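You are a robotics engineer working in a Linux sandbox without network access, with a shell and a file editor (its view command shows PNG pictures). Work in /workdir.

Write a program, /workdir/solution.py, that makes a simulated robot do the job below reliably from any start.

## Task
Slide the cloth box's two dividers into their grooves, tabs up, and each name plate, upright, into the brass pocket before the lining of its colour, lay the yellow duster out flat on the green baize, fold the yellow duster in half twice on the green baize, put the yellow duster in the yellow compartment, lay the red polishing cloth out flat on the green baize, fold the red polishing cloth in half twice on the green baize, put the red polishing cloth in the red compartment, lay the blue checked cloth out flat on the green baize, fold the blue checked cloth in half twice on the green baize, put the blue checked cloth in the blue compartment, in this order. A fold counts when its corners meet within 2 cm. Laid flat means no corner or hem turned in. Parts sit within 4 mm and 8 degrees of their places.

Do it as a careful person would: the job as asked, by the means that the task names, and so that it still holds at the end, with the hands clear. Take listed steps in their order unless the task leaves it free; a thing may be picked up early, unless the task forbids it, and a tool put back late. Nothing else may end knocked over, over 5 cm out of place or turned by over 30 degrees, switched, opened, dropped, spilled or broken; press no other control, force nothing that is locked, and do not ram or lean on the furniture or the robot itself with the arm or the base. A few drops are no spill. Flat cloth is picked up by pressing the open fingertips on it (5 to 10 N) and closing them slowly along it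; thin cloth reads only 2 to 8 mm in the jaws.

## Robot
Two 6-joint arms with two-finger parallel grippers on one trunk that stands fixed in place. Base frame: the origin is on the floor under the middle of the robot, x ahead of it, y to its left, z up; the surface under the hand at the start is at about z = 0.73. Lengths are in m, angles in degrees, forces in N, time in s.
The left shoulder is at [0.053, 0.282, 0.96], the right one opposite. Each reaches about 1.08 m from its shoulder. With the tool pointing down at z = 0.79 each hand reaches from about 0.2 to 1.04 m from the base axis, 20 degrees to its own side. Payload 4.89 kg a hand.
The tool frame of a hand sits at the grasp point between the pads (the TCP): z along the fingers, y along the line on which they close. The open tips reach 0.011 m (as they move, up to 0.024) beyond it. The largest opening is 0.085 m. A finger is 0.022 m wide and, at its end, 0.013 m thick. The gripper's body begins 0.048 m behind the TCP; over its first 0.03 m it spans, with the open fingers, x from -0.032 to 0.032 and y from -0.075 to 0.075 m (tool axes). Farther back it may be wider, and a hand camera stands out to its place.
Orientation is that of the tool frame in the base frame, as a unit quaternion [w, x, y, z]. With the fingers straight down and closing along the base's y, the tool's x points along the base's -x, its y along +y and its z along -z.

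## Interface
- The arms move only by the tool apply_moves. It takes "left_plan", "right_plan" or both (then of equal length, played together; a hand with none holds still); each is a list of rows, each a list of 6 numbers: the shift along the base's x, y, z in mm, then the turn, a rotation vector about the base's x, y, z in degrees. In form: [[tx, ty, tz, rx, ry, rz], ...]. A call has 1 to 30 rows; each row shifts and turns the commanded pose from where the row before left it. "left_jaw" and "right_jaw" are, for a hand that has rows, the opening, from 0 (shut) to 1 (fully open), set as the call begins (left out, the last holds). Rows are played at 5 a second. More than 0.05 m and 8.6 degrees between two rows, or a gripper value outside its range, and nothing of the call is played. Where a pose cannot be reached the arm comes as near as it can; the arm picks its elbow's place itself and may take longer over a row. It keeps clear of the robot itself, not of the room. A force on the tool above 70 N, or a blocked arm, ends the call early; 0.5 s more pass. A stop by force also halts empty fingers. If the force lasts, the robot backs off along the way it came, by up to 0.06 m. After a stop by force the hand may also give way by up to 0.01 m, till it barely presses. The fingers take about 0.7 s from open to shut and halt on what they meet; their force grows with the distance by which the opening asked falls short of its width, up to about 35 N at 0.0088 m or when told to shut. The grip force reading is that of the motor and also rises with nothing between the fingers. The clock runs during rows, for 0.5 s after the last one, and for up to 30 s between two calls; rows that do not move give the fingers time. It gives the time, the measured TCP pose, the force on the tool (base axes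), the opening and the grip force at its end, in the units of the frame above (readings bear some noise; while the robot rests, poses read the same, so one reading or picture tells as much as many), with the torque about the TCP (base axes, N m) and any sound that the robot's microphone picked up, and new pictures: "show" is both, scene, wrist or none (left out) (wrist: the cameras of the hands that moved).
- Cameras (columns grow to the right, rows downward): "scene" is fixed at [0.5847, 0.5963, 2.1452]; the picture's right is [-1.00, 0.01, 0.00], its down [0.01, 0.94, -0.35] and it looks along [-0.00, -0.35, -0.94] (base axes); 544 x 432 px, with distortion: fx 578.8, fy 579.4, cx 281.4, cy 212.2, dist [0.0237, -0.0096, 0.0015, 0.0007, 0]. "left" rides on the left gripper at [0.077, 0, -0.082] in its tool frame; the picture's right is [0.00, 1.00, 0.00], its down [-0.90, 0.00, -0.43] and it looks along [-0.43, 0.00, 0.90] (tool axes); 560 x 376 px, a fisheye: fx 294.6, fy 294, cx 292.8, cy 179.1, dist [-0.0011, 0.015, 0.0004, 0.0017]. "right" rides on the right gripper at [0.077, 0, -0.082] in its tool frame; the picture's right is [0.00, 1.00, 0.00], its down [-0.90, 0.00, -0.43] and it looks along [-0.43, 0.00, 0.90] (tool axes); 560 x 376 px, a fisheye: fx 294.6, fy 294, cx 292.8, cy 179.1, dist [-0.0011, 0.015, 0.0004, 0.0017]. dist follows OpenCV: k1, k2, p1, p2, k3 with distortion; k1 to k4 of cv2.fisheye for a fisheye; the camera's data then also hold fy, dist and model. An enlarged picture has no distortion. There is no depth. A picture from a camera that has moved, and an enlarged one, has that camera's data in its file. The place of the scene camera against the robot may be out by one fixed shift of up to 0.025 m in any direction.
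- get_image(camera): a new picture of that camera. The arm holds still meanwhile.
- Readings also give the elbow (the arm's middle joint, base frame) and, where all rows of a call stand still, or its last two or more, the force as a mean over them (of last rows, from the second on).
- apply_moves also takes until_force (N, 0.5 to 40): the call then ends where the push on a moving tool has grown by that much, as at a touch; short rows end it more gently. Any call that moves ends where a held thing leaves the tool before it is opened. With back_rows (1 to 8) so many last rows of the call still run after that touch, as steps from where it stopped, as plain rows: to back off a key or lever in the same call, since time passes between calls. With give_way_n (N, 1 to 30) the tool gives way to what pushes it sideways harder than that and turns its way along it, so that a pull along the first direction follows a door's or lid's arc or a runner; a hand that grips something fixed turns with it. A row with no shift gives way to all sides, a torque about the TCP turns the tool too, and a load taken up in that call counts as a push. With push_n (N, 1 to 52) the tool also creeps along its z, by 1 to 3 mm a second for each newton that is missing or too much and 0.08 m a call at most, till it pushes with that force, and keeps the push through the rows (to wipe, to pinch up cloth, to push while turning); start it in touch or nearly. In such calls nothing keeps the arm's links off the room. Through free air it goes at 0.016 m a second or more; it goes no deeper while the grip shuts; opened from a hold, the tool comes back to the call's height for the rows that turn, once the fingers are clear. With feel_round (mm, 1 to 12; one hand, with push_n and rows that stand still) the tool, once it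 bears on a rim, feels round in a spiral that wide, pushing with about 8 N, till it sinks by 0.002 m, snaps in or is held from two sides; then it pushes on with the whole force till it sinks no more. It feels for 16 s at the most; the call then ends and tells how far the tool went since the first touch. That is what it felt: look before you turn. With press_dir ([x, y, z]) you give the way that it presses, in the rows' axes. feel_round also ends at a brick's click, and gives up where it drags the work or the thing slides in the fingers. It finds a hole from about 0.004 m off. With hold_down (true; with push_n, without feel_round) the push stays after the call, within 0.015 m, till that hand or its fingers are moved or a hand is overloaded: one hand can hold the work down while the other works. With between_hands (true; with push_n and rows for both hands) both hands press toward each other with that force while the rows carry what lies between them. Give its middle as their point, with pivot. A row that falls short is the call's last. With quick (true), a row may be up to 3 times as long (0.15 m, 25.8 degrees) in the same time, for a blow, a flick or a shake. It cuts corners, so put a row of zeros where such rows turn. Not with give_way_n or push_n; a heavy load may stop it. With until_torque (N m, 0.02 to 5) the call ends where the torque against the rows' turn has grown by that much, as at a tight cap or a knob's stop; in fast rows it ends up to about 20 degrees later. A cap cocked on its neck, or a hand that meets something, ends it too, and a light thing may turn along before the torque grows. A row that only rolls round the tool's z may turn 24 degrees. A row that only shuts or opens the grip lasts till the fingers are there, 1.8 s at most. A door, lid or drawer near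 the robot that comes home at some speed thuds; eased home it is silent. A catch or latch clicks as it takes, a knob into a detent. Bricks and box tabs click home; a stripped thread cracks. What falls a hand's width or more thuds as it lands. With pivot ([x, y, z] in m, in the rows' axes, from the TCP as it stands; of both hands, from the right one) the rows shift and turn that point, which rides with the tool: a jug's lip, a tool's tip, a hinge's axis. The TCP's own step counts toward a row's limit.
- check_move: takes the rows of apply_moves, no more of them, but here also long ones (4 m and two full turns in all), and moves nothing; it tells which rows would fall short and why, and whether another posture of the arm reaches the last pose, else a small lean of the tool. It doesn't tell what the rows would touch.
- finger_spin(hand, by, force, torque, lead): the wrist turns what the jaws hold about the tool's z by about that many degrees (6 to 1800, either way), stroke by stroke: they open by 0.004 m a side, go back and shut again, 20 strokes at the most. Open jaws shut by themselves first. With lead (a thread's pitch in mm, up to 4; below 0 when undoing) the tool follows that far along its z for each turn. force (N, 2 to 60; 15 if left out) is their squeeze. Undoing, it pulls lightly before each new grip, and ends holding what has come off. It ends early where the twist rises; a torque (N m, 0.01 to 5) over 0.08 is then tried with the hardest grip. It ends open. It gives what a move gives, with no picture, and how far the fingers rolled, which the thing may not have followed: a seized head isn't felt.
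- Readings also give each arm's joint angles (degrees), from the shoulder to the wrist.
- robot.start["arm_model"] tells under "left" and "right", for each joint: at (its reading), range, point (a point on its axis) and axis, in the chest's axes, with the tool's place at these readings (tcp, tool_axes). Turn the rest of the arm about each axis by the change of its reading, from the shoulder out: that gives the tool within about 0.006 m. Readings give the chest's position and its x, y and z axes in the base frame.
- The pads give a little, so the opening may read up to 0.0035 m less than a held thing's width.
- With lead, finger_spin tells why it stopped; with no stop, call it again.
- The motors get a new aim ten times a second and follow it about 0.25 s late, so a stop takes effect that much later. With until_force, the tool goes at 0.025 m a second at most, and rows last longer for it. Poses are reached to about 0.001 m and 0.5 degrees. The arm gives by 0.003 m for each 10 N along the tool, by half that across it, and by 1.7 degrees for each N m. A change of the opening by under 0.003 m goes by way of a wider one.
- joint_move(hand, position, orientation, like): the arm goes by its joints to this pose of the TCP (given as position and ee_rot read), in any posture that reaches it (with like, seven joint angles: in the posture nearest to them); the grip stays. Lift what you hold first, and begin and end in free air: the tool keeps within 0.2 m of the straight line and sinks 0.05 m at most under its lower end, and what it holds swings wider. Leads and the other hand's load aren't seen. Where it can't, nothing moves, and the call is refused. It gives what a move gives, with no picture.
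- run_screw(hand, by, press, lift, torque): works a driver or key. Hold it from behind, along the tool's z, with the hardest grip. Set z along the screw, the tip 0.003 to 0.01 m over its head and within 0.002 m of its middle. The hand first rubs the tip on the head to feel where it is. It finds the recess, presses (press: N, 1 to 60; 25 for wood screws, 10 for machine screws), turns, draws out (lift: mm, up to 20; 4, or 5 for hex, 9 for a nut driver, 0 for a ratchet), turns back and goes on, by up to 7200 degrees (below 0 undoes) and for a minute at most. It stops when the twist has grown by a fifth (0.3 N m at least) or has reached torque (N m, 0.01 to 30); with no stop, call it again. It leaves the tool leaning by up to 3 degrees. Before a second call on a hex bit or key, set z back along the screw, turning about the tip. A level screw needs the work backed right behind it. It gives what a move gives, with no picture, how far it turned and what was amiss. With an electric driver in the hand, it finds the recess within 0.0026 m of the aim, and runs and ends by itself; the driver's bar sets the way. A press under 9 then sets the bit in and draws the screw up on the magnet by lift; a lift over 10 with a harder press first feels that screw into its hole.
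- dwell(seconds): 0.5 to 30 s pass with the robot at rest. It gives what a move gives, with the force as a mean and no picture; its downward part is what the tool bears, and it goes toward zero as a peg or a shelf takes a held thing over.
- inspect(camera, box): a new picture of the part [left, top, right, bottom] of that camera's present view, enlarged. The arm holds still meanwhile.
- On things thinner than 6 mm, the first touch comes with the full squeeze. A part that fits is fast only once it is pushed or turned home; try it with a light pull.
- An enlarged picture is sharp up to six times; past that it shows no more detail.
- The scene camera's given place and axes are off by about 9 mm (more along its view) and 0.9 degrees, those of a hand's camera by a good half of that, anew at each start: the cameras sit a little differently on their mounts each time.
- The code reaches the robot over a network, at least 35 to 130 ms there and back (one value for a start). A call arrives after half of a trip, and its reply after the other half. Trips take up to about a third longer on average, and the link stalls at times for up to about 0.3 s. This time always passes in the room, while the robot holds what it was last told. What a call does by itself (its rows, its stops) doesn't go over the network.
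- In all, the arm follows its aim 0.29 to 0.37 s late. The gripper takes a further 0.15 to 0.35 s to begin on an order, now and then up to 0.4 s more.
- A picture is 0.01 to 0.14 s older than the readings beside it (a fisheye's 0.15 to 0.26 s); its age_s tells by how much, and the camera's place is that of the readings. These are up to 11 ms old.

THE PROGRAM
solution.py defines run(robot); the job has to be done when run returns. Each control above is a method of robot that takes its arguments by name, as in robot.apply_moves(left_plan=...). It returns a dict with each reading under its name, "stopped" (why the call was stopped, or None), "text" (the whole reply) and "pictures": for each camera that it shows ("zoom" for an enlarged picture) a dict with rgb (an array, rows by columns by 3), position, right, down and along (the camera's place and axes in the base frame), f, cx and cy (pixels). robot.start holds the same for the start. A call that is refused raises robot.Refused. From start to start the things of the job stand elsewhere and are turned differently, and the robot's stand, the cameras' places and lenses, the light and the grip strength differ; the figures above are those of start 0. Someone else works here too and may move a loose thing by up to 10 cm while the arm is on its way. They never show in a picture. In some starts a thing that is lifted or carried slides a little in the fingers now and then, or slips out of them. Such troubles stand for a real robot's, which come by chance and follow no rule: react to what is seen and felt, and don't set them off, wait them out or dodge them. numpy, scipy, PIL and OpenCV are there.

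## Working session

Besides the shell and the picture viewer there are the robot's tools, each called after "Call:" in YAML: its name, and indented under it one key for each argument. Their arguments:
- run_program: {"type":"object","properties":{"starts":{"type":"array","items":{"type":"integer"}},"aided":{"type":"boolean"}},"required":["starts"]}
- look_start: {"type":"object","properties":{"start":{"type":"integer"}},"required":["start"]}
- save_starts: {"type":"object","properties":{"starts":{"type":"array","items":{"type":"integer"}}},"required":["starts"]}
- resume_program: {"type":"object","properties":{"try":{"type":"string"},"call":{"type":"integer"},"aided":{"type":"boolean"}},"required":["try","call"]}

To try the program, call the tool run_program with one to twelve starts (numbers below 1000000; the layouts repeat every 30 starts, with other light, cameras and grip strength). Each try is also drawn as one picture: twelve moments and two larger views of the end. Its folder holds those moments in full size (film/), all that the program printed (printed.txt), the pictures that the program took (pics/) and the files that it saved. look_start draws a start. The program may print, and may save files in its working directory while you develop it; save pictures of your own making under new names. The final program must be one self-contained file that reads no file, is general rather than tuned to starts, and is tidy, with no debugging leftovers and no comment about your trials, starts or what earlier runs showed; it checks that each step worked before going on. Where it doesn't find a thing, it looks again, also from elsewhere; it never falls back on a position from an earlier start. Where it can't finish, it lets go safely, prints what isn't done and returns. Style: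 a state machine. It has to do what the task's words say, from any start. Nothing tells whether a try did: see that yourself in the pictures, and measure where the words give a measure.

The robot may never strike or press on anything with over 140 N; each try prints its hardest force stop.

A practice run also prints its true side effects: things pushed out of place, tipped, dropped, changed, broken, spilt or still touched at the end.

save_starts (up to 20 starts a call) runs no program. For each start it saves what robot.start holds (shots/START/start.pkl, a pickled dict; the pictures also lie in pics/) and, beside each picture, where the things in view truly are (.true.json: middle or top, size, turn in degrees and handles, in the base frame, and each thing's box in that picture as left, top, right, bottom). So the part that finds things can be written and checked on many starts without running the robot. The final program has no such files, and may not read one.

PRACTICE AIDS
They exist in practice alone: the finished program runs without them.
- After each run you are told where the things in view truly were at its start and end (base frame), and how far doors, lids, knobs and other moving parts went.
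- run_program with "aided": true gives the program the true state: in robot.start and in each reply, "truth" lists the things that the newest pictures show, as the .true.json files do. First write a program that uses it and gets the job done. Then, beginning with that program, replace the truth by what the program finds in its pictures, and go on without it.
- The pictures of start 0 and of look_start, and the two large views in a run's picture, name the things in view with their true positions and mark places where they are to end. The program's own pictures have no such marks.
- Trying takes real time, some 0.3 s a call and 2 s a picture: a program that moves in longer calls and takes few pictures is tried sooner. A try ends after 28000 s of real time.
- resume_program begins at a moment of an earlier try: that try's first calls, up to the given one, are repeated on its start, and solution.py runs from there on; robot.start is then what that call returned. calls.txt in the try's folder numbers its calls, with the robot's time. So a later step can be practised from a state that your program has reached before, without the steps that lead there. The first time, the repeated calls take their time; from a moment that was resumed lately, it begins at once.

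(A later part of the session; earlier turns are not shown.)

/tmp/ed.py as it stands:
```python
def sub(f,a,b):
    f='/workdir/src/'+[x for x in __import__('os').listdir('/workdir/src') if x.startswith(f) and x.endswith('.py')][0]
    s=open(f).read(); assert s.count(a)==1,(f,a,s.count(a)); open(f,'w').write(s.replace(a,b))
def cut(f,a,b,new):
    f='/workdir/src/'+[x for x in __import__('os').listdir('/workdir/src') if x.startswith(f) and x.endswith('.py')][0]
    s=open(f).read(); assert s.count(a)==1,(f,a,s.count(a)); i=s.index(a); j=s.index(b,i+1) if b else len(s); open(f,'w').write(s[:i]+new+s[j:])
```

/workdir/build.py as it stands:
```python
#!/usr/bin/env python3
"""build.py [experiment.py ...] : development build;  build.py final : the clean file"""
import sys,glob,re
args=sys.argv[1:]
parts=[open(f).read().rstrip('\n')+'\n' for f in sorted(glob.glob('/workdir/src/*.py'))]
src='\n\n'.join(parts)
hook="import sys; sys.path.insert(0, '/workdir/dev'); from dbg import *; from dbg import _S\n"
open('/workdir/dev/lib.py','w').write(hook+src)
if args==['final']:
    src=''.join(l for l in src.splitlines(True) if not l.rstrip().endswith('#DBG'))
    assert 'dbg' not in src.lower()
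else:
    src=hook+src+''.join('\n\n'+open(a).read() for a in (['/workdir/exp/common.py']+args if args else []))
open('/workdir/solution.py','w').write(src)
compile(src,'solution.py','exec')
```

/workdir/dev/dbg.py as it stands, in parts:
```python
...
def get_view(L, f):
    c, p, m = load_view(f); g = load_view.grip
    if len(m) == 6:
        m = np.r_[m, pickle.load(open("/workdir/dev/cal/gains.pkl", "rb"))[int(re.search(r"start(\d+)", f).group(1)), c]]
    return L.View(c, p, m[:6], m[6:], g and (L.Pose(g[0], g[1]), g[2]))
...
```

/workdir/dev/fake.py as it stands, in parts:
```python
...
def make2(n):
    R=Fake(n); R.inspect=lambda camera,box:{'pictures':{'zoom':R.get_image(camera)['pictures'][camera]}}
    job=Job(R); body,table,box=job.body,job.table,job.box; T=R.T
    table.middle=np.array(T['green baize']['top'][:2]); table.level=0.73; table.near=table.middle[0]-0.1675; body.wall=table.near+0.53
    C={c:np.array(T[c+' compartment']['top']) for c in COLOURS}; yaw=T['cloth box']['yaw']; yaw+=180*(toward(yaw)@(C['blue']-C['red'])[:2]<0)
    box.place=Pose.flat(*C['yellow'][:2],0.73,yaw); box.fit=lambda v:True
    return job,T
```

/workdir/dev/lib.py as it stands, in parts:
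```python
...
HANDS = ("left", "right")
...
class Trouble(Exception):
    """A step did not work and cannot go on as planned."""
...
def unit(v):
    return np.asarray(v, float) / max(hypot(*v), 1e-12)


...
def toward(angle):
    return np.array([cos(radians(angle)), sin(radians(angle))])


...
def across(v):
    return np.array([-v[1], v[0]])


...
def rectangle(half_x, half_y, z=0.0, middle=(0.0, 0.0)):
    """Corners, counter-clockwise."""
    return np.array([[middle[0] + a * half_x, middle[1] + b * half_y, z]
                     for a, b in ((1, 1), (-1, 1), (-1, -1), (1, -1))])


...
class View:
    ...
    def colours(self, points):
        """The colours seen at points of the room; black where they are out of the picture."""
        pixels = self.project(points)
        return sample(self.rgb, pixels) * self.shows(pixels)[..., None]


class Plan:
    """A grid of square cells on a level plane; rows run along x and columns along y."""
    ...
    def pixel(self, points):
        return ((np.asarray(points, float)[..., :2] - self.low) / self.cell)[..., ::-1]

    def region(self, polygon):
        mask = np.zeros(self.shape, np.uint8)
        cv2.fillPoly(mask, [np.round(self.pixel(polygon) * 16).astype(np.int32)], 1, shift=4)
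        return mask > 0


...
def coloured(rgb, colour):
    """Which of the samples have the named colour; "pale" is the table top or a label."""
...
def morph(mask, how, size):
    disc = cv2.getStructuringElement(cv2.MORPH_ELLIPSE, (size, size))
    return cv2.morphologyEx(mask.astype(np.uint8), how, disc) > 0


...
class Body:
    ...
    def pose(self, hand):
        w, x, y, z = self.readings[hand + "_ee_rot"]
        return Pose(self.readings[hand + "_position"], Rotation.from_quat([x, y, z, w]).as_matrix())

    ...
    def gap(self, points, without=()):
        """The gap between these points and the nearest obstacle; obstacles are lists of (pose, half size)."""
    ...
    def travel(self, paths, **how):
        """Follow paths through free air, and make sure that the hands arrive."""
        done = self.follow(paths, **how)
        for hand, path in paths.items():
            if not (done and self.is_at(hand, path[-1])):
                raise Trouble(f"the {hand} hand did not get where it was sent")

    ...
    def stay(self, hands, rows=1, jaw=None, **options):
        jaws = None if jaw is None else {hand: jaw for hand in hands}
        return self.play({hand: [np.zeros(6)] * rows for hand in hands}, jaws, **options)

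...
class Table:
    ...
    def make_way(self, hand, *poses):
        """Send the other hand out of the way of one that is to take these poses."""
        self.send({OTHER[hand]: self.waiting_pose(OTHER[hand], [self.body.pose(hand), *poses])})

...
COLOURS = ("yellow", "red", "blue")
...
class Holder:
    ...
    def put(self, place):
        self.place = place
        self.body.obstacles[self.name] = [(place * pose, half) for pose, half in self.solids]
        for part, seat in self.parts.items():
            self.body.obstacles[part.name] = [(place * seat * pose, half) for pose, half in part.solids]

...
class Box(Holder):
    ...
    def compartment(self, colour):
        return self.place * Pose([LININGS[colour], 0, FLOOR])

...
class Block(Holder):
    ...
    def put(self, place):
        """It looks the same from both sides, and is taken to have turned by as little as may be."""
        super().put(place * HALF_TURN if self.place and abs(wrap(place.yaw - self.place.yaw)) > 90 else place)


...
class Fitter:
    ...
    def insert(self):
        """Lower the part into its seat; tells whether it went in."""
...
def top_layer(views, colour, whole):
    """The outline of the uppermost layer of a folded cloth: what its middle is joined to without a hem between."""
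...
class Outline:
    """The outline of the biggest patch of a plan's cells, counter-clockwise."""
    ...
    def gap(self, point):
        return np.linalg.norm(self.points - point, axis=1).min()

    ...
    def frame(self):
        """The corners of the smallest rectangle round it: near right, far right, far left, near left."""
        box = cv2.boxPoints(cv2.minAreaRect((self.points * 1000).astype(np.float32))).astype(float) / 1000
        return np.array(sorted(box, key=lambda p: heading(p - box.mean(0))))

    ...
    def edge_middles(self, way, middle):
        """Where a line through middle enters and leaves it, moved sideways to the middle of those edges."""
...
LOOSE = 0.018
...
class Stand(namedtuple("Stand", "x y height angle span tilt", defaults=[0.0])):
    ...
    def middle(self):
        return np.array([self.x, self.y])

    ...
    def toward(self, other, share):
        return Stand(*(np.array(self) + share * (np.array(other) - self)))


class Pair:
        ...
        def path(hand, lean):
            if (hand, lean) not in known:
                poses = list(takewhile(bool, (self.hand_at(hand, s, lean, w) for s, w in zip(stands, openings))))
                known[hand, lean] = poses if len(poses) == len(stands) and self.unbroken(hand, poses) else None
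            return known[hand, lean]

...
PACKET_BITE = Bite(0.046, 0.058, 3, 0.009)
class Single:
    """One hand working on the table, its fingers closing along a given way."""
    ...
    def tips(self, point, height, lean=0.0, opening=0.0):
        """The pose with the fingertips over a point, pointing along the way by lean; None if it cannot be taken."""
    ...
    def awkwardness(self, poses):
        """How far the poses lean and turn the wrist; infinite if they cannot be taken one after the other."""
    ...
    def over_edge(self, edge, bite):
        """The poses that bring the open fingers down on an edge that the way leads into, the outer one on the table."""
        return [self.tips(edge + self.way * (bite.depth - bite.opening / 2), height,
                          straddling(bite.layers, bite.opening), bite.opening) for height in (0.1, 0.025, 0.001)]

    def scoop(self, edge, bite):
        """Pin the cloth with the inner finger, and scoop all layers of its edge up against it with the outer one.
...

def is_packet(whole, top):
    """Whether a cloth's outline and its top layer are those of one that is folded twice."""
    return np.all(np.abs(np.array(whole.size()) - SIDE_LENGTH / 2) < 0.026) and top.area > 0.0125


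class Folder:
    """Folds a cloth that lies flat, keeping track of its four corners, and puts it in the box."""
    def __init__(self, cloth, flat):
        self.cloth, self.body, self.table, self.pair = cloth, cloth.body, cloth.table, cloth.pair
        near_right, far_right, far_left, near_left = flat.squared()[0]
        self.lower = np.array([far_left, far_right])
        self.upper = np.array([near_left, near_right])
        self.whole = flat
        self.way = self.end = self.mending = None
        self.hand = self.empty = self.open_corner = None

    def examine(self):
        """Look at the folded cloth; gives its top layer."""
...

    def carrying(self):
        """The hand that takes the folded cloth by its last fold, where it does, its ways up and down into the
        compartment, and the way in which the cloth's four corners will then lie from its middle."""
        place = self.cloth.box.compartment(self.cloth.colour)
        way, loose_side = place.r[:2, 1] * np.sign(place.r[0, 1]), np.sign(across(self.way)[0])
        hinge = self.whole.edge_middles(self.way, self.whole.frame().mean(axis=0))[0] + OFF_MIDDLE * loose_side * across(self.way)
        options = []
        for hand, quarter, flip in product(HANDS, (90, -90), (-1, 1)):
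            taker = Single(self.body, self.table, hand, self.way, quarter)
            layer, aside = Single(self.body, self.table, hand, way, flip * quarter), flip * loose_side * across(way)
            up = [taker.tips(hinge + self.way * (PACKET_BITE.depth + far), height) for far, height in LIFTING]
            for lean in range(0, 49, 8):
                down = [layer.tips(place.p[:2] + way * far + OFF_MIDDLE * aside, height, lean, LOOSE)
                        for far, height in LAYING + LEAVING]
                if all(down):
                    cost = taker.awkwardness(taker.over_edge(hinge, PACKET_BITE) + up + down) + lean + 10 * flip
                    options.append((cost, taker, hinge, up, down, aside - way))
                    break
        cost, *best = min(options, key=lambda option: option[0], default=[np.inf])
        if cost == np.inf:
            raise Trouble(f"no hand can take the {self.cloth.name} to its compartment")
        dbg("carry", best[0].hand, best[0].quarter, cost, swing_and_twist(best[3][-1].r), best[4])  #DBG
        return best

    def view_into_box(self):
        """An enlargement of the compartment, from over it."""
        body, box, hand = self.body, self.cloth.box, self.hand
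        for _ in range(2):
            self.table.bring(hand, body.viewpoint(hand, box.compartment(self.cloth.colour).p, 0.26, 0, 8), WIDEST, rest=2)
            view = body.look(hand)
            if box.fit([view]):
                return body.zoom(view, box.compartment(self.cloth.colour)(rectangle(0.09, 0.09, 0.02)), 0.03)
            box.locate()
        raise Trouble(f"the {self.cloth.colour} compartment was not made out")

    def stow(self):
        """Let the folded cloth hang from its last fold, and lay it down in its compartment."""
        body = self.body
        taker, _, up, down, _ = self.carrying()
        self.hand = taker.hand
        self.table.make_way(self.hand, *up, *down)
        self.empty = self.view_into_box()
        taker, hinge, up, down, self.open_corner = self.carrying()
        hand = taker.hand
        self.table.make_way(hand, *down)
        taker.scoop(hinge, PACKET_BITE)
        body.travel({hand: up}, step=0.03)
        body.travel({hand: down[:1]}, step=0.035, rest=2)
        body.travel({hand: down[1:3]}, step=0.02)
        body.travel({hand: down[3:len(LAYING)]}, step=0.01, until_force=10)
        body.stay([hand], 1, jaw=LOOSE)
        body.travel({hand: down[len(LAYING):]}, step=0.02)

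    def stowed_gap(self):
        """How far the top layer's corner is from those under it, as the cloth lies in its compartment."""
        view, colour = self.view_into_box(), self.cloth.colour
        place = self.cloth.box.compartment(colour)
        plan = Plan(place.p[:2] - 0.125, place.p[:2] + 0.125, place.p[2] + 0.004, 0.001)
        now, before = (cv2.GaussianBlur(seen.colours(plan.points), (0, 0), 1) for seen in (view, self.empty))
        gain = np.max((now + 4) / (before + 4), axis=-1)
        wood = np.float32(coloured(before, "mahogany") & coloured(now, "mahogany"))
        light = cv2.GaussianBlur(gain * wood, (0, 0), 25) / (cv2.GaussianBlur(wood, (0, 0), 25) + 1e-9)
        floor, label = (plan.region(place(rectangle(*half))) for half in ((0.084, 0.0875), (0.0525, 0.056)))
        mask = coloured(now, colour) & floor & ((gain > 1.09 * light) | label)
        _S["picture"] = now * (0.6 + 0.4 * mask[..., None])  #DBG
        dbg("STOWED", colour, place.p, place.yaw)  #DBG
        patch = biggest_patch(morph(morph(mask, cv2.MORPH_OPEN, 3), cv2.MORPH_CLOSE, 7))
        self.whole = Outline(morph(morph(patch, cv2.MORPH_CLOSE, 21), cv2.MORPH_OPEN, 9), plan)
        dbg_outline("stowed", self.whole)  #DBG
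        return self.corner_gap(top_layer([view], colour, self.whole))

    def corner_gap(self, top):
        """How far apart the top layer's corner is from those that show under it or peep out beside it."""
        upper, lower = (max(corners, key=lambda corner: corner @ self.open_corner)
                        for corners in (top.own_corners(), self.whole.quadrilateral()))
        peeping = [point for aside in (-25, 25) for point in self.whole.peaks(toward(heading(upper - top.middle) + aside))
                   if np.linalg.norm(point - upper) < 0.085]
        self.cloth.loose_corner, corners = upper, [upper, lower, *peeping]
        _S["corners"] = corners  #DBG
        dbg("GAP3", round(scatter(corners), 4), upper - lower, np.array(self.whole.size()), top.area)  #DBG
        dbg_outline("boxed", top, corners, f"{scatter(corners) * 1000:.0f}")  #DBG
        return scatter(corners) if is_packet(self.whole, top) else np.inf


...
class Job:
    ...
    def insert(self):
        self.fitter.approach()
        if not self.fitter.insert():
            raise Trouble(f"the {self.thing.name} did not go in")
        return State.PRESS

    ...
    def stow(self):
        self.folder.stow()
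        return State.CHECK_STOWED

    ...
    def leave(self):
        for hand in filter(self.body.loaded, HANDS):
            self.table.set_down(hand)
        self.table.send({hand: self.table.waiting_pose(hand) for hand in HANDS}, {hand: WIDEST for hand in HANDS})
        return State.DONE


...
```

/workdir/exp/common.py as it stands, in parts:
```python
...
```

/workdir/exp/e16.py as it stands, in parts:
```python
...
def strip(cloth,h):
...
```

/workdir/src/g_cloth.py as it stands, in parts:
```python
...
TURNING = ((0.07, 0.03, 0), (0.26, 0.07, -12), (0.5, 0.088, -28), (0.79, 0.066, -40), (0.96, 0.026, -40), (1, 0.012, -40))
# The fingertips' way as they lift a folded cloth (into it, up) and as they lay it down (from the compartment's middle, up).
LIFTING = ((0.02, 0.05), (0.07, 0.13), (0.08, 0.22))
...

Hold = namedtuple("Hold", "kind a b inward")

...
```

```bash
cd /workdir/dev; cat > t_feas.py <<'E'
from fake import *
from multiprocessing import Pool
LAY=[(-0.08,0.26),(-0.08,0.185),(-0.105,0.15),(-0.06,0.11),(0.005,0.048),(0.03,0.019),(0.052,0.015),(0.068,0.04),(0.055,0.1),(-0.03,0.14)]
def one(n):
    job,T=make2(n); box=job.box; body=job.body
    box.parts=dict(zip(job.to_do[:5],box.grooves+[box.pockets[c] for c in COLOURS])); box.put(box.place)
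    out=[]
    for c in ('red','yellow','blue'):
        place=box.compartment(c); way=place.r[:2,1]*np.sign(place.r[0,1]); s=''
        for fx in (1,-1):
            for sy in (1,-1):
                w=unit(fx*way+sy*across(way)); ok=[]
                for lean in range(-32,41,8):
                    good=False
                    for hand,q in product(HANDS,(90,-90)):
                        S=Single(body,job.table,hand,w,q); P=[]
                        for far,h in LAY[::-1]:
                            p=S.tips(place.p[:2]+w*far,h,lean,LOOSE)
                            if not p: break
                            P.append(p)
                        else:
                            if S.awkwardness(P)<np.inf: good=True; break
                    if good: ok.append(lean)
                s+=f'{ok[0]:3d}..{ok[-1]:<3d}' if ok else '   -    '
        out.append(s)
    return f'{n:2d} {box.place.p[0]:.2f} {box.place.p[0]-job.table.middle[0]:.3f} {box.place.p[1]:5.2f} |'+'|'.join(out)
with Pool(2) as p:
    for l in p.map(one,[int(a) for a in sys.argv[1:]] or range(30)): print(l)
E
time python3 t_feas.py
```

```text
 0 0.89 0.274 -0.06 | -8..40   0..40 -16..-16-16..-16|  8..40  -8..40 -16..-8  -8..-8 | -8..40  -8..40 -16..-8 -16..-8 
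 1 0.89 0.275 -0.19 | -8..40  -8..40 -16..-8 -16..-8 | -8..40  -8..40 -16..-8 -16..-8 | -8..40  -8..40 -16..-16-16..-8 
 2 0.84 0.269 -0.14 | -8..40  -8..40 -16..-8 -16..0  | -8..40  -8..40 -16..-8 -16..0  | -8..40  -8..40 -16..-16-16..-8 
 3 0.74 0.277  0.28 | -8..40  -8..40 -16..-8 -16..-8 | -8..40  -8..40 -16..-8 -16..-8 | -8..40  -8..40 -16..-8 -16..-8 
 4 0.79 0.277  0.03 |  0..40  -8..40 -16..-16-16..-16| -8..40  -8..40 -16..-8 -16..-16| -8..40  -8..40 -16..-8 -16..-8 
 5 0.79 0.273 -0.01 | -8..40  -8..40 -16..-8 -16..-16| -8..40  -8..40 -16..-8 -16..-8 | -8..40  -8..40 -16..-8 -16..-8 
 6 0.79 0.274 -0.16 | -8..40  -8..40 -16..-8 -16..-8 | -8..40  -8..40 -16..-8 -16..-8 | -8..40  -8..40 -16..-8 -16..-8 
 7 0.90 0.232 -0.06 | -8..40  -8..40 -16..16 -16..0  |  8..40  -8..40 -16..16  -8..0  | -8..40   0..40 -16..-16-16..16 
 8 0.79 0.272  0.00 | -8..40  -8..40 -16..-8 -16..-8 | -8..40  -8..40 -16..-8 -16..-8 | -8..40  -8..40 -16..-8 -16..-8 
 9 0.85 0.284 -0.06 |  0..40   0..40 -16..-16-16..-16|  0..40   0..40 -16..-16-16..-16|  0..40   0..40 -16..-16-16..-16
10 0.80 0.278  0.03 | -8..40  -8..40 -16..-8 -16..-8 | -8..40  -8..40 -16..-16-16..-8 | -8..40   0..40 -16..-16-16..-16
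11 0.73 0.267 -0.14 | -8..40  -8..40 -16..-8 -16..0  | -8..40  -8..40 -16..-8 -16..0  | -8..40  -8..40 -16..-8 -16..-8 
12 0.78 0.264 -0.14 | -8..40  -8..40 -16..0  -16..-8 | -8..40  -8..40 -16..0  -16..-8 | -8..40  -8..40 -16..0  -16..0  
13 0.89 0.270 -0.10 | -8..40   8..40 -16..-8 -16..0  |  0..40  -8..40 -16..-8 -16..-8 | -8..40  -8..40 -16..-8 -16..-8 
14 0.83 0.265 -0.25 | -8..40  -8..40 -16..0  -16..-8 | -8..40  -8..40 -16..0  -16..-8 | -8..40  -8..40 -16..0  -16..0  
15 0.79 0.274 -0.10 | -8..40  -8..40 -16..-8 -16..-8 | -8..40  -8..40 -16..-8 -16..-8 | -8..40  -8..40 -16..-8 -16..-8 
16 0.84 0.227 -0.04 | -8..40  -8..40 -16..24 -16..8  | -8..40  -8..40 -16..24 -16..24 | -8..40  -8..40 -16..8  -16..24 
17 0.90 0.281 -0.20 |  0..40   0..40 -16..-16   -    |  0..40   0..40 -16..-16-16..-16|  0..40   0..40 -16..-16-16..-16
18 0.89 0.275 -0.09 | -8..40   8..40 -16..-8 -16..-16|  8..40  -8..40 -16..-8 -16..-8 | -8..40  -8..40 -16..-8 -16..-8 
19 0.94 0.269 -0.14 | -8..40  16..40    -     -8..0  | 16..40   0..40 -16..-8    -    |  0..40  -8..40 -16..-8 -16..-8 
20 0.89 0.273 -0.10 |  0..40   8..40 -16..-8 -16..-16|  8..40  -8..40 -16..-8 -16..-8 | -8..40  -8..40 -16..0  -16..-8 
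21 0.89 0.270 -0.03 | -8..40   0..40 -16..-8 -16..-16|  0..40  -8..40 -16..0  -16..-8 | -8..40  -8..40 -16..0  -16..-8 
22 0.79 0.270 -0.13 | -8..40  -8..40 -16..-8 -16..-16| -8..40  -8..40 -16..0  -16..-8 | -8..40  -8..40 -16..0  -16..-8 
23 0.78 0.262 -0.13 | -8..40  -8..40 -16..0  -16..-8 | -8..40  -8..40 -16..0  -16..-8 | -8..40  -8..40 -16..8  -16..0  
24 0.84 0.272 -0.10 | -8..40  -8..40 -16..-8 -16..-8 | -8..40  -8..40 -16..-8 -16..-8 | -8..40  -8..40 -16..-8 -16..-8 
25 0.78 0.261 -0.01 |  0..40  -8..40 -16..0  -16..-16| -8..40  -8..40 -16..8  -16..-8 | -8..40  -8..40 -16..16 -16..0  
26 0.83 0.267 -0.33 |  0..40  -8..40 -16..-8 -16..-16| -8..40  -8..40 -16..0  -16..-8 | -8..40  -8..40 -16..8  -16..0  
27 0.89 0.272 -0.07 | -8..40   0..40 -16..-8 -16..0  |  8..40  -8..40 -16..-8 -16..-8 | -8..40   0..40 -16..-16-16..-8 
28 0.77 0.250 -0.08 | -8..40  -8..40 -16..8  -16..32 | -8..40  -8..40 -16..0  -16..16 | -8..40  -8..40 -16..-16-16..8  
29 0.80 0.279 -0.08 | -8..40  -8..40 -16..-16-16..-16| -8..40  -8..40 -16..-16-16..-16| -8..40  -8..40 -16..-16-16..-16
real	0m14.160s
user	0m25.116s
sys	0m0.292s
```

```bash
cd /workdir; cp -r src /tmp/src_038pre; cat > /tmp/p1.py <<'E'
import sys; sys.path.insert(0,'/workdir/dev'); from ed import *
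cut('g_',"# The fingertips' way as they lift a folded cloth","Hold = namedtuple",'''# The fingertips' way as they lift a folded cloth by its corners (into it, up), as they lay it down along a diagonal
# of its compartment (from the middle, up), and as they wipe its corners flat and leave.
LIFTING = ((0.026, 0.06), (0.09, 0.153), (0.104, 0.26))
LAYING = ((-0.085, 0.26), (-0.085, 0.18), (-0.074, 0.158), (-0.026, 0.1), (-0.008, 0.066), (0.012, 0.04), (0.028, 0.02),
          (0.048, 0.016))
LEAVING = ((0.068, 0.025), (0.07, 0.05), (0.055, 0.1), (0.0, 0.14))

''')
cut('h_',"    def carrying(self):","    def view_into_box",'''    def layings(self, hand, quarter):
        """The ways in which a hand can lay a cloth into the compartment, as (cost, diagonal, poses)."""
        place = self.cloth.box.compartment(self.cloth.colour)
        for angle in (45, 135, 225, 315):
            layer = Single(self.body, self.table, hand, toward(place.yaw + angle), quarter)
            if layer.way[0] * self.sense < 0: continue  #DBG
            for lean in (-16, -8, 0, 8, 16, 24):
                marks = LAYING + LEAVING
                poses = list(takewhile(bool, (layer.tips(place.p[:2] + layer.way * far, height, lean, LOOSE)
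                                              for far, height in reversed(marks))))[::-1]
                if len(poses) == len(marks):
                    yield abs(lean - self.lean), layer.way, poses

    def carrying(self):
        """The hand that takes the folded cloth by its four corners, where these lie, its ways up and down into the
        compartment, and the way in which the corners will then lie from the cloth's middle."""
        into = -unit(self.way + across(self.way) * np.sign(across(self.way)[0]))
        tip = self.whole.points[np.argmin(self.whole.points @ into)]
        options = []
        for hand in HANDS:
            layings = {quarter: list(self.layings(hand, quarter)) for quarter in (90, -90)}
            for quarter, flip in product((90, -90), (-1, 1)):
                taker = Single(self.body, self.table, hand, into, quarter)
                up = [taker.tips(tip + into * (PACKET_BITE.depth + far), height) for far, height in LIFTING]
                taking = taker.over_edge(tip, PACKET_BITE) + up
                options += [(taker.awkwardness(taking + down) + cost + 10 * flip, taker, tip, up, down, diagonal)
                            for cost, diagonal, down in layings[flip * quarter]]
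        cost, *best = min(options, key=lambda option: option[0], default=[np.inf])
        if cost == np.inf:
            raise Trouble(f"no hand can take the {self.cloth.name} to its compartment")
        dbg("carry", best[0].hand, best[0].quarter, cost, np.array([np.degrees(np.arcsin([p.r[:2, 2] @ best[4], p.r[2, 0]])) for p in (best[3][1], best[3][len(LAYING) - 1])]).round().ravel(), best[4])  #DBG
        return best

''')
sub('h_',"taker, hinge, up, down, self.open_corner","taker, tip, up, down, self.open_corner")
sub('h_',"taker.scoop(hinge, PACKET_BITE)","taker.scoop(tip, PACKET_BITE)")
sub('h_',"Let the folded cloth hang from its last fold,","Let the folded cloth hang from its four corners,")
sub('h_',"""down[1:3]}, step=0.02)
        body.travel({hand: down[3:len(LAYING)]}""","""down[1:4]}, step=0.015)
        body.travel({hand: down[4:len(LAYING)]}""")
sub('h_',"down[len(LAYING):]}, step=0.02)","down[len(LAYING):]}, step=0.015)")
sub('h_',"        self.hand = self.empty = self.open_corner = None\n","        self.hand = self.empty = self.open_corner = None\n        self.sense, self.lean = _S.get('sense', (0, -16))  #DBG\n")
E
cat dev/ed.py; python3 /tmp/p1.py; python3 build.py; sed -n 1,22p src/g_cloth.py
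cat > dev/t_carry.py <<'E'
from fake import *
import time,types
from multiprocessing import Pool
def one(n):
    job,T=make2(n); m=job.table.middle; out=[]; box=job.box
    box.parts=dict(zip(job.to_do[:5],box.grooves+[box.pockets[c] for c in COLOURS])); box.put(box.place)
    L.dbg=lambda *a: out.append(a[1][0]+str(round(a[3]))+str(a[4].astype(int)).replace('  ',' ')+('>' if a[5][0]>0 else '<')) if a[0]=='carry' else None
    t=time.process_time()
    for c in job.cloths[::int(sys.argv[3])]:
        for s in (1,-1):
            f=Folder.__new__(Folder); f.cloth=c; f.body=job.body; f.table=job.table; f.sense,f.lean=int(sys.argv[1]),int(sys.argv[2]); f.way=np.array([0,s*1.]); f.whole=types.SimpleNamespace(points=m+np.array([[0.13,0.136*s],[0,0]]))
            try: f.carrying()
            except Trouble: out.append('!!')
    return f'{n} {time.process_time()-t:.0f}s '+' '.join(out)
with Pool(2) as p:
    for l in p.map(one,[int(a) for a in sys.argv[4:]] or range(30)): print(l)
E
cd dev; python3 t_carry.py -1 -16 2 0 2 3 7 9 14 17 19 20 26 27 29;  python3 t_carry.py 1 0 2 0 2 3 7 9 14 17 19 20 26 27 29
```

```text
def sub(f,a,b):
    f='/workdir/src/'+[x for x in __import__('os').listdir('/workdir/src') if x.startswith(f) and x.endswith('.py')][0]
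    s=open(f).read(); assert s.count(a)==1,(f,a,s.count(a)); open(f,'w').write(s.replace(a,b))
def cut(f,a,b,new):
    f='/workdir/src/'+[x for x in __import__('os').listdir('/workdir/src') if x.startswith(f) and x.endswith('.py')][0]
    s=open(f).read(); assert s.count(a)==1,(f,a,s.count(a)); i=s.index(a); j=s.index(b,i+1) if b else len(s); open(f,'w').write(s[:i]+new+s[j:])
# ---------------------------------------------------------------- a cloth

SIDE_LENGTH = 0.272
HEM_INSET = 0.008
END_INSET = 0.016
HEM_BEYOND_TIPS = 0.038
# A corner that falls short of a sharp one by more than this is turned in.
BLUNTEST = 0.0068
# The fingertips' way as they turn a strip's end over: the share of the way, their height and their lean.
TURNING = ((0.07, 0.03, 0), (0.26, 0.07, -12), (0.5, 0.088, -28), (0.79, 0.066, -40), (0.96, 0.026, -40), (1, 0.012, -40))
# The fingertips' way as they lift a folded cloth by its corners (into it, up), as they lay it down along a diagonal
# of its compartment (from the middle, up), and as they wipe its corners flat and leave.
LIFTING = ((0.026, 0.06), (0.09, 0.153), (0.104, 0.26))
LAYING = ((-0.085, 0.26), (-0.085, 0.18), (-0.074, 0.158), (-0.026, 0.1), (-0.008, 0.066), (0.012, 0.04), (0.028, 0.02),
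          (0.048, 0.016))
LEAVING = ((0.068, 0.025), (0.07, 0.05), (0.055, 0.1), (0.0, 0.14))

Hold = namedtuple("Hold", "kind a b inward")


def squareness(corner):
    """How much a bend of the outline looks like one of the cloth's own corners, from 0 to 1."""
0 1s r8[-16 -10 -16  0]< r23[-16 -10 -16  0]< r4[-16 -10 -16  0]< r1[-16 -10 -16  0]<
2 1s r6[-16 -10 -16  0]< r1[-16 -10 -16  0]< r8[-16 -10 -16  0]< r2[-16 -10 -16  0]<
3 1s l2[-16 -10 -16  0]< l1[-16 -10 -16  0]< l2[-16 -10 -16  0]< l1[-16 -10 -16  0]<
7 1s !! !! !! !!
9 1s r7[-16 -20 -16  0]< r6[-16 -20 -16  0]< r7[-16 -20 -16  0]< r5[-16 -20 -16  0]<
14 1s r-1[-16  0 -16  0]< r3[-16 -10 -16  0]< r-1[-16  0 -16  0]< r-1[-16  0 -16  0]<
17 1s r6[-16 -20 -16  0]< r5[-16 -20 -16  0]< r6[-16 -20 -16  0]< r4[-16 -20 -16  0]<
19 1s r9[-16 -10 -16  0]< r24[-16 -10 -16  0]< r5[-16 -10 -16  0]< r2[-16 -10 -16  0]<
20 1s r1[-16 -10 -16  0]< r8[-16 -10 -16  0]< r-3[-16  0 -16  0]< r1[-16 -10 -16  0]<
26 1s r-4[-16  0 -16  0]< r4[-16 -10 -16  0]< r-4[-16  0 -16  0]< r0[-16  0 -16  0]<
27 1s !! r9[-16 -20 -16  0]< !! r2[-16 -10 -16  0]<
29 1s r7[-16 -20 -16  0]< r6[-16 -20 -16  0]< r7[-16 -20 -16  0]< r5[-16 -20 -16  0]<
0 1s r16[16 0 16 0]> r11[8 0 8 0]> r11[ 0  0  0 -10]> r6[0 0 0 0]>
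2 1s r8[0 0 0 0]> r6[0 0 0 0]> r13[ 0  0  0 -10]> r9[ 0  0  0 -10]>
3 1s l8[ 0  0  0 -10]> l7[ 0  0  0 -10]> l8[ 0  0  0 -10]> r4[ 0  0  0 -10]>
7 1s !! !! !! !!
9 1s r17[ 8  0  8 -10]> r13[ 8  0  8 -10]> r17[ 8  0  8 -10]> r14[16 0 16 0]>
14 1s r3[0 0 0 0]> r3[0 0 0 0]> r3[0 0 0 0]> r4[0 0 0 0]>
17 0s r12[ 0  0  0 -10]> r10[ 0  0  0 -10]> r12[ 0  0  0 -10]> r11[ 0  0  0 -10]>
19 0s r23[16 0 16 0]> r17[ 8  0  8 -10]> r13[ 0  0  0 -10]> r9[8 0 8 0]>
20 1s r11[8 0 8 0]> r7[8 0 8 0]> r5[0 0 0 0]> r1[0 0 0 0]>
26 0s r5[0 0 0 0]> r4[0 0 0 0]> r0[0 0 0 0]> r0[0 0 0 0]>
27 1s !! r9[8 0 8 0]> !! r14[8 0 8 0]>
29 1s l8[ 0  0  0 -10]> r7[ 0  0  0 -10]> r11[ 0  0  0 -10]> r9[ 0  0  0 -10]>
```

```bash
cd /workdir/dev; cat > t_take.py <<'E'
from fake import *
import time,types
from multiprocessing import Pool
def one(n):
    job,T=make2(n); m=job.table.middle; out=[]; box=job.box
    box.parts=dict(zip(job.to_do[:5],box.grooves+[box.pockets[c] for c in COLOURS])); box.put(box.place)
    for s in (1,-1):
        o=''
        for x in (0.11,0.12,0.13,0.14,0.15):
            into=-unit(np.array([1,s*1.])); tip=m+[x,0.136*s]; best='-'
            for hand,q in product(HANDS,(90,-90)):
                t=Single(job.body,job.table,hand,into,q); a=t.over_edge(tip,PACKET_BITE); up=[t.tips(tip+into*(0.046+f),h) for f,h in LIFTING]
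                ok=t.awkwardness(a+up)<np.inf
                o+=(hand[0] if q>0 else hand[0].upper()) if ok else '.'
            o+=' '
        out.append(o)
    return f'{n:2d} {m.round(2)} {box.place.p[0]-m[0]:.3f} {box.place.yaw:.0f} '+' | '.join(out)
with Pool(2) as p:
    for l in p.map(one,[int(a) for a in sys.argv[1:]] or range(30)): print(l)
E
python3 t_take.py; grep -h "fold one" ../runs/03[67]_*/log.txt | head -3; for s in 97 106 118; do grep -h "scoop\|carry\|GAP2" ../runs/036_start$s/log.txt | head -0; done
```

```text
 0 [0.62 0.04] 0.274 -91 lLrR lLrR lLrR lL.. lL..  | lLrR lLrR lLrR lLrR .... 
 1 [ 0.62 -0.11] 0.275 -89 lLrR lLrR lLrR lLrR ....  | ..rR ..rR ..rR ..rR ..rR 
 2 [ 0.57 -0.06] 0.269 -88 lLrR lLrR lLrR .... ....  | lLrR lLrR lLrR lLrR .... 
 3 [0.47 0.34] 0.277 -90 lL.. lL.. lL.. .... ....  | lL.R lL.R lL.R lL.R lL.R 
 4 [0.52 0.09] 0.277 -91 lLrR lLrR lLrR lLrR ....  | lL.R lL.R lLrR lLrR lLrR 
 5 [0.52 0.09] 0.273 -91 lLrR lLrR lLrR lLrR lLrR  | lL.R lLrR lLrR lLrR .... 
 6 [ 0.52 -0.06] 0.274 -90 lLrR lLrR lLrR lLrR lLrR  | lLrR lLrR lLrR .... .... 
 7 [0.67 0.04] 0.232 91 .... .... .... .... ....  | .... .... .... .... .... 
 8 [0.52 0.09] 0.272 -90 lLrR lLrR lLrR lLrR ....  | lL.R lL.R lLrR lLrR .... 
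 9 [0.57 0.04] 0.284 -90 lLrR lLrR lLrR lLrR lLrR  | lLrR lLrR lLrR lLrR lLrR 
10 [0.52 0.09] 0.278 -89 lLrR lLrR lLrR .... ....  | lL.R lL.R lLrR lLrR lLrR 
11 [ 0.47 -0.06] 0.267 -89 l.rR l.rR lLrR .... ....  | lLrR lLrR lLrR lLrR .... 
12 [ 0.52 -0.06] 0.264 -91 lLrR lLrR lLrR .... ....  | lLrR lLrR lLrR .... .... 
13 [ 0.62 -0.01] 0.270 -89 lLrR lLrR lLrR lLrR ....  | lLrR lLrR lLrR lLrR .... 
14 [ 0.57 -0.16] 0.265 -91 l.rR l.rR l.rR l.rR ....  | ..rR ..rR ..rR ..rR .... 
15 [ 0.52 -0.01] 0.274 -90 lLrR lLrR lLrR lLrR lLrR  | lLrR lLrR lLrR lLrR lLrR 
16 [ 0.62 -0.01] 0.227 90 .... .... .... .... ....  | .... .... .... .... .... 
17 [ 0.62 -0.11] 0.281 -90 lLrR lLrR lLrR lLrR lLrR  | ..rR ..rR ..rR ..rR ..rR 
18 [ 0.62 -0.01] 0.275 -91 lLrR lLrR lLrR lLrR ....  | lLrR lLrR lLrR lLrR lLrR 
19 [ 0.67 -0.06] 0.269 -89 lLrR lLrR lLrR .... ....  | ..rR ..rR ..rR ..rR .... 
20 [ 0.62 -0.01] 0.273 -92 lLrR lLrR lLrR lLrR lLrR  | lLrR lLrR lLrR lLrR .... 
21 [0.62 0.04] 0.270 -92 lLrR lLrR lLrR .... ....  | lLrR lLrR lLrR lLrR .... 
22 [ 0.52 -0.06] 0.270 -92 lLrR lLrR lLrR lLrR ....  | lLrR lLrR lLrR lLrR .... 
23 [ 0.52 -0.06] 0.262 -92 lLrR lLrR lLrR .... ....  | lLrR lLrR lLrR .... .... 
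24 [ 0.57 -0.01] 0.272 -90 lLrR lLrR lLrR lLrR ....  | lLrR lLrR lLrR lLrR .... 
25 [0.52 0.04] 0.261 -95 lLrR lLrR lLrR lLrR ....  | lLrR .... .... .... .... 
26 [ 0.57 -0.26] 0.267 -93 l.rR l.rR l.rR l.rR ....  | ..rR ..rR ..rR .... .... 
27 [ 0.62 -0.01] 0.272 -88 lLrR lLrR .... .... ....  | lLrR lLrR lLrR lLrR lLrR 
28 [ 0.52 -0.01] 0.250 -84 .... .... .... .... ....  | lLrR lLrR lLrR .... .... 
29 [ 0.52 -0.01] 0.279 -90 lLrR lLrR lLrR lLrR ....  | lLrR lLrR lLrR lLrR lLrR 
[c217 t354 r514] fold one [0.9999 0.0135] [ 0.3338 -0.0632  0.     89.3599  0.2364  0.    ] [ 0.5548 -0.063   0.01   90.7745  0.2364  0.    ] (0, 0)
[c454 t748 r1417] fold one [0.9998 0.0204] [ 0.3543 -0.0528  0.     93.0174  0.24    0.    ] [ 0.5792 -0.049   0.01   91.171   0.24    0.    ] (0, 0)
[c580 t962 r1877] fold one [1.     0.0023] [ 0.3452 -0.0539  0.     88.3668  0.2408  0.    ] [ 0.5695 -0.0588  0.01   90.1299  0.2408  0.    ] (0, 0)
```

```bash
cd /workdir; cat > /tmp/p2.py <<'E'
import sys; sys.path.insert(0,'/workdir/dev'); from ed import *
cut('g_',"# The fingertips' way as they lift a folded cloth","Hold = namedtuple","\n")
sub('h_',"""def is_packet(whole, top):""",'''# How a twice folded cloth is carried: how far off its middle it is held, toward its loose side; by what angle it
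# swings round as it trails; the ways in the box along which it is laid; the hand's leans there, the best first; and
# the fingertips' way as they lift it (into it, up), lay it down and leave (from the compartment's middle, up).
Carriage = namedtuple("Carriage", "off_middle swing angles leans lifting laying leaving")
BY_CORNERS = Carriage(0.0, 0, (45, 135, 225, 315), (-16, -8, 0, 8, 16, 24),
                      ((0.026, 0.06), (0.09, 0.153), (0.104, 0.26)),
                      ((-0.085, 0.26), (-0.085, 0.18), (-0.074, 0.158), (-0.026, 0.1), (-0.008, 0.066), (0.012, 0.04),
                       (0.028, 0.02), (0.048, 0.016)),
                      ((0.068, 0.025), (0.07, 0.05), (0.055, 0.1), (0.0, 0.14)))
BY_HEMS = Carriage(0.024, 5, (90, 270), (0, 8, 16, 24, 32, 40),
                   ((0.02, 0.05), (0.07, 0.13), (0.08, 0.22)),
                   ((-0.06, 0.22), (-0.06, 0.135), (-0.082, 0.106), (-0.048, 0.08), (-0.006, 0.038), (0.006, 0.017),
                    (0.023, 0.015)),
                   ((0.043, 0.035), (0.03, 0.1), (-0.04, 0.14)))

Carrying = namedtuple("Carrying", "cost taker point lifting laying leaving open_corner")


def is_packet(whole, top):''')
cut('h_',"    def layings(self","    def view_into_box",'''    def layings(self, hand, quarter, carriage, side):
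        """The ways in which a hand can lay the cloth into its compartment, with its loose side to the left or right,
        as (cost, poses, the way in which the four corners will lie from the middle)."""
        place = self.cloth.box.compartment(self.cloth.colour)
        for angle, (rank, lean) in product(carriage.angles, enumerate(carriage.leans)):
            way = toward(place.yaw + angle + side * carriage.swing)
            if carriage is BY_CORNERS and way[0] * self.sense < 0: continue  #DBG
            if self.sense > 0: rank = abs(lean) / 8  #DBG
            layer = Single(self.body, self.table, hand, way, quarter)
            middle = place.p[:2] + 0.8 * carriage.off_middle * side * across(way)
            marks = (carriage.laying + carriage.leaving)[::-1]
            poses = list(takewhile(bool, (layer.tips(middle + way * far, height, lean, LOOSE) for far, height in marks)))
            if len(poses) == len(marks):
                yield 8 * rank, poses[::-1], way + side * across(way)

    def carryings(self, carriage, point, into, side):
        """The ways in which a hand can take the folded cloth at a point of its edge, and put it in its compartment."""
        for hand, quarter in product(HANDS, (90, -90)):
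            taker = Single(self.body, self.table, hand, into, quarter)
            up = [taker.tips(point + into * (PACKET_BITE.depth + far), height) for far, height in carriage.lifting]
            taking, split = taker.over_edge(point, PACKET_BITE) + up, len(carriage.laying)
            for flip in (-1, 1) if all(taking) else ():
                for cost, down, corner in self.layings(hand, flip * quarter, carriage, flip * side):
                    cost += taker.awkwardness(taking + down) + 10 * flip
                    yield Carrying(cost, taker, point, up, down[:split], down[split:], corner)

    def carrying(self):
        """The best way to carry the folded cloth with all its layers held: by its four corners if there is room for
        the hand, else by the four hems next to them."""
        side = np.sign(across(self.way)[0])
        loose = side * across(self.way)
        diagonal = unit(self.way + loose)
        tip = self.whole.points[np.argmax(self.whole.points @ diagonal)]
        hems = self.whole.edge_middles(self.way, self.whole.frame().mean(axis=0))[1] + BY_HEMS.off_middle * loose
        for grip in (BY_CORNERS, tip, -diagonal, 0), (BY_HEMS, hems, -self.way, -side):
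            if self.sense == 2 and grip[0] is BY_CORNERS: continue  #DBG
            best = min(self.carryings(*grip), key=lambda carrying: carrying.cost, default=None)
            if best and best.cost < np.inf:
                dbg("carry", "QT"[grip[0] is BY_HEMS] + "<>"[int(best.open_corner[0] > 0)], best.taker.hand, best.taker.quarter, round(best.cost), np.array([np.degrees(np.arcsin([p.r[:2, 2] @ unit(best.laying[-1].p - best.laying[3].p)[:2], p.r[2, 0]])) for p in (best.laying[1], best.laying[-1])]).round().ravel(), best.open_corner)  #DBG
                return best
        raise Trouble(f"no hand can take the {self.cloth.name} to its compartment")

''')
cut('h_',"    def stow(self):","    def stowed_gap",'''    def stow(self):
        """Let the folded cloth hang from one hand, and trail it down into its compartment."""
        body, plan = self.body, self.carrying()
        self.hand = plan.taker.hand
        self.table.make_way(self.hand, *plan.lifting, *plan.laying)
        self.empty = self.view_into_box()
        plan = self.carrying()
        hand, self.open_corner = plan.taker.hand, plan.open_corner
        self.table.make_way(hand, *plan.lifting, *plan.laying)
        plan.taker.scoop(plan.point, PACKET_BITE)
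        body.travel({hand: plan.lifting}, step=0.03)
        body.travel({hand: plan.laying[:1]}, step=0.035, rest=2)
        body.travel({hand: plan.laying[1:-4]}, step=0.016)
        body.travel({hand: plan.laying[-4:]}, step=0.01, until_force=10)
        body.stay([hand], 1, jaw=LOOSE)
        body.travel({hand: plan.leaving}, step=0.015)

''')
sub('h_',"self.sense, self.lean = _S.get('sense', (0, -16))","self.sense = _S.get('sense', 0)")
sub('h_',"if np.linalg.norm(point - upper) < 0.085]","if np.linalg.norm(point - upper) < min(0.085, 8 * (top.gap(point) - 0.002))]")
E
python3 /tmp/p2.py; python3 build.py; cd dev
cat > t_carry.py <<'E'
from fake import *
import time,types
from multiprocessing import Pool
def one(n):
    job,T=make2(n); m=job.table.middle; out=[]; box=job.box
    box.parts=dict(zip(job.to_do[:5],box.grooves+[box.pockets[c] for c in COLOURS])); box.put(box.place)
    L.dbg=lambda *a: out.append(a[1]+a[2][0]+str(a[4])+(str(a[5].astype(int)).replace('  ',' ') if len(sys.argv)>3 else '')) if a[0]=='carry' else None
    t=time.process_time()
    for c in job.cloths[::int(sys.argv[2])]:
        for s in (1,-1):
            f=Folder.__new__(Folder); f.cloth=c; f.body=job.body; f.table=job.table; f.sense=int(sys.argv[1]); f.way=np.array([0,s*1.])
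            plan=Plan(m-0.2,m+0.2,0.73,0.001); _S['picture']=None; f.whole=Outline(plan.region(rectangle(0.068,0.068,0,m+[0.066-0.012*(n in(7,16,28)),0.068*s])),plan)
            try: p=f.carrying()
            except Trouble: out.append('!!')
    return f'{n} {time.process_time()-t:.0f}s '+' '.join(out)
with Pool(2) as p:
    for l in p.map(one,[int(a) for a in sys.argv[3:]] or range(30)): print(l)
E
python3 t_carry.py 0 1 | paste - -; python3 t_carry.py 2 1 | paste - - ; python3 t_carry.py 0 2 7 16 19 25 28
```

```text
multiprocessing.pool.RemoteTraceback: 
"""
Traceback (most recent call last):
  File "/workdir/dev/t_carry.py", line 12, in one
    plan=Plan(m-0.2,m+0.2,0.73,0.001); _S['picture']=None; f.whole=Outline(plan.region(rectangle(0.068,0.068,0,m+[0.066-0.012*(n in(7,16,28)),0.068*s])),plan)
                                       ^^
NameError: name '_S' is not defined
"""

The above exception was the direct cause of the following exception:

Traceback (most recent call last):
  File "/workdir/dev/t_carry.py", line 17, in <module>
    for l in p.map(one,[int(a) for a in sys.argv[3:]] or range(30)): print(l)
             ~~~~~^^^^^^^^^^^^^^^^^^^^^^^^^^^^^^^^^^^^^^^^^^^^^^^^^
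NameError: name '_S' is not defined
multiprocessing.pool.RemoteTraceback: 
"""
Traceback (most recent call last):
  File "/workdir/dev/t_carry.py", line 12, in one
    plan=Plan(m-0.2,m+0.2,0.73,0.001); _S['picture']=None; f.whole=Outline(plan.region(rectangle(0.068,0.068,0,m+[0.066-0.012*(n in(7,16,28)),0.068*s])),plan)
                                       ^^
NameError: name '_S' is not defined
"""

The above exception was the direct cause of the following exception:

Traceback (most recent call last):
  File "/workdir/dev/t_carry.py", line 17, in <module>
    for l in p.map(one,[int(a) for a in sys.argv[3:]] or range(30)): print(l)
             ~~~~~^^^^^^^^^^^^^^^^^^^^^^^^^^^^^^^^^^^^^^^^^^^^^^^^^
NameError: name '_S' is not defined
multiprocessing.pool.RemoteTraceback: 
"""
Traceback (most recent call last):
  File "/workdir/dev/t_carry.py", line 12, in one
    plan=Plan(m-0.2,m+0.2,0.73,0.001); _S['picture']=None; f.whole=Outline(plan.region(rectangle(0.068,0.068,0,m+[0.066-0.012*(n in(7,16,28)),0.068*s])),plan)
                                       ^^
NameError: name '_S' is not defined
"""

The above exception was the direct cause of the following exception:

Traceback (most recent call last):
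  File "/workdir/dev/t_carry.py", line 17, in <module>
    for l in p.map(one,[int(a) for a in sys.argv[3:]] or range(30)): print(l)
             ~~~~~^^^^^^^^^^^^^^^^^^^^^^^^^^^^^^^^^^^^^^^^^^^^^^^^^
NameError: name '_S' is not defined
```

```bash
cd /workdir/dev; cat > t_lay3.py <<'E'
import sys,glob,cv2,numpy as np,os,types
sys.path.insert(0,'/workdir/dev'); import lib as L; from dbg import get_view
L._S['off']=True
T=[]; px=250
for k in sys.argv[2]:
    for f in sorted(glob.glob(f'/workdir/runs/{sys.argv[1]}_start*/dbg/lay_{k}_*')):
        b=os.path.basename(f)[4:-4].split('_'); d=f.split('/dbg')[0]; v=get_view(L,f'{d}/views/{b[2]}.pkl')
        line=[l for l in open(d+'/log.txt') if ' carry ' in l and int(l[2:].split()[0])<int(b[2])][-1]; oc=np.array(line.rsplit('[',1)[1].strip(']\n').split(),float)
        mid=(v.pose.p+v.pose.r[:,2]*(0.734-v.pose.p[2])/v.pose.r[2,2])[:2]; plan=L.Plan(mid-0.13,mid+0.13,0.734,0.001); c=v.colours(plan.points)
        L._S.update(picture=c); col='yellow' if L.coloured(c,'yellow').sum()>L.coloured(c,'red').sum() else 'red'
        F=L.Folder.__new__(L.Folder); F.cloth=types.SimpleNamespace(); F.open_corner=oc
        F.whole=o=L.Outline(L.morph(L.morph(L.coloured(c,col),cv2.MORPH_CLOSE,21),cv2.MORPH_OPEN,9),plan); L._S['corners']=[]
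        try: g=F.corner_gap(L.top_layer([v],col,o))
        except Exception as e: g=9
        plan=L.Plan(o.middle-0.09,o.middle+0.09,0.734,0.18/px); im=v.colours(plan.points)
        im=np.ascontiguousarray(np.uint8(255*(im/np.percentile(im.max(-1),99)).clip(0,1)**0.7))
        for p in L._S['corners']: cv2.circle(im,tuple(int(x) for x in plan.pixel(p)),3,(255,0,255),1)
        im=im[::-1,::-1,::-1][:px,:px]; im=np.ascontiguousarray(im if oc[1]<0 else im[:,::-1])
        cv2.putText(im,f"{d.split('start')[1]} {b[0]}{b[1]} was{b[4]} now{min(g,0.099)*1000:.0f}",(2,12),0,0.45,(0,0,0),1); T.append(im)
T+=[T[0]*0]*(-len(T)%8); cv2.imwrite('/workdir/v/b.png',np.vstack([np.hstack(T[i:i+8]) for i in range(0,len(T),8)]))
E
python3 t_lay3.py 037 QTS; python3 t_box4.py 0 99 250 0.001 037; python3 -c "
import cv2,numpy as np
a=cv2.imread('../v/a.png');b=cv2.imread('../v/b.png');a=cv2.resize(a,(b.shape[1],250));cv2.imwrite('../v/c.png',np.vstack([b,a]))"
```

```text
6
```

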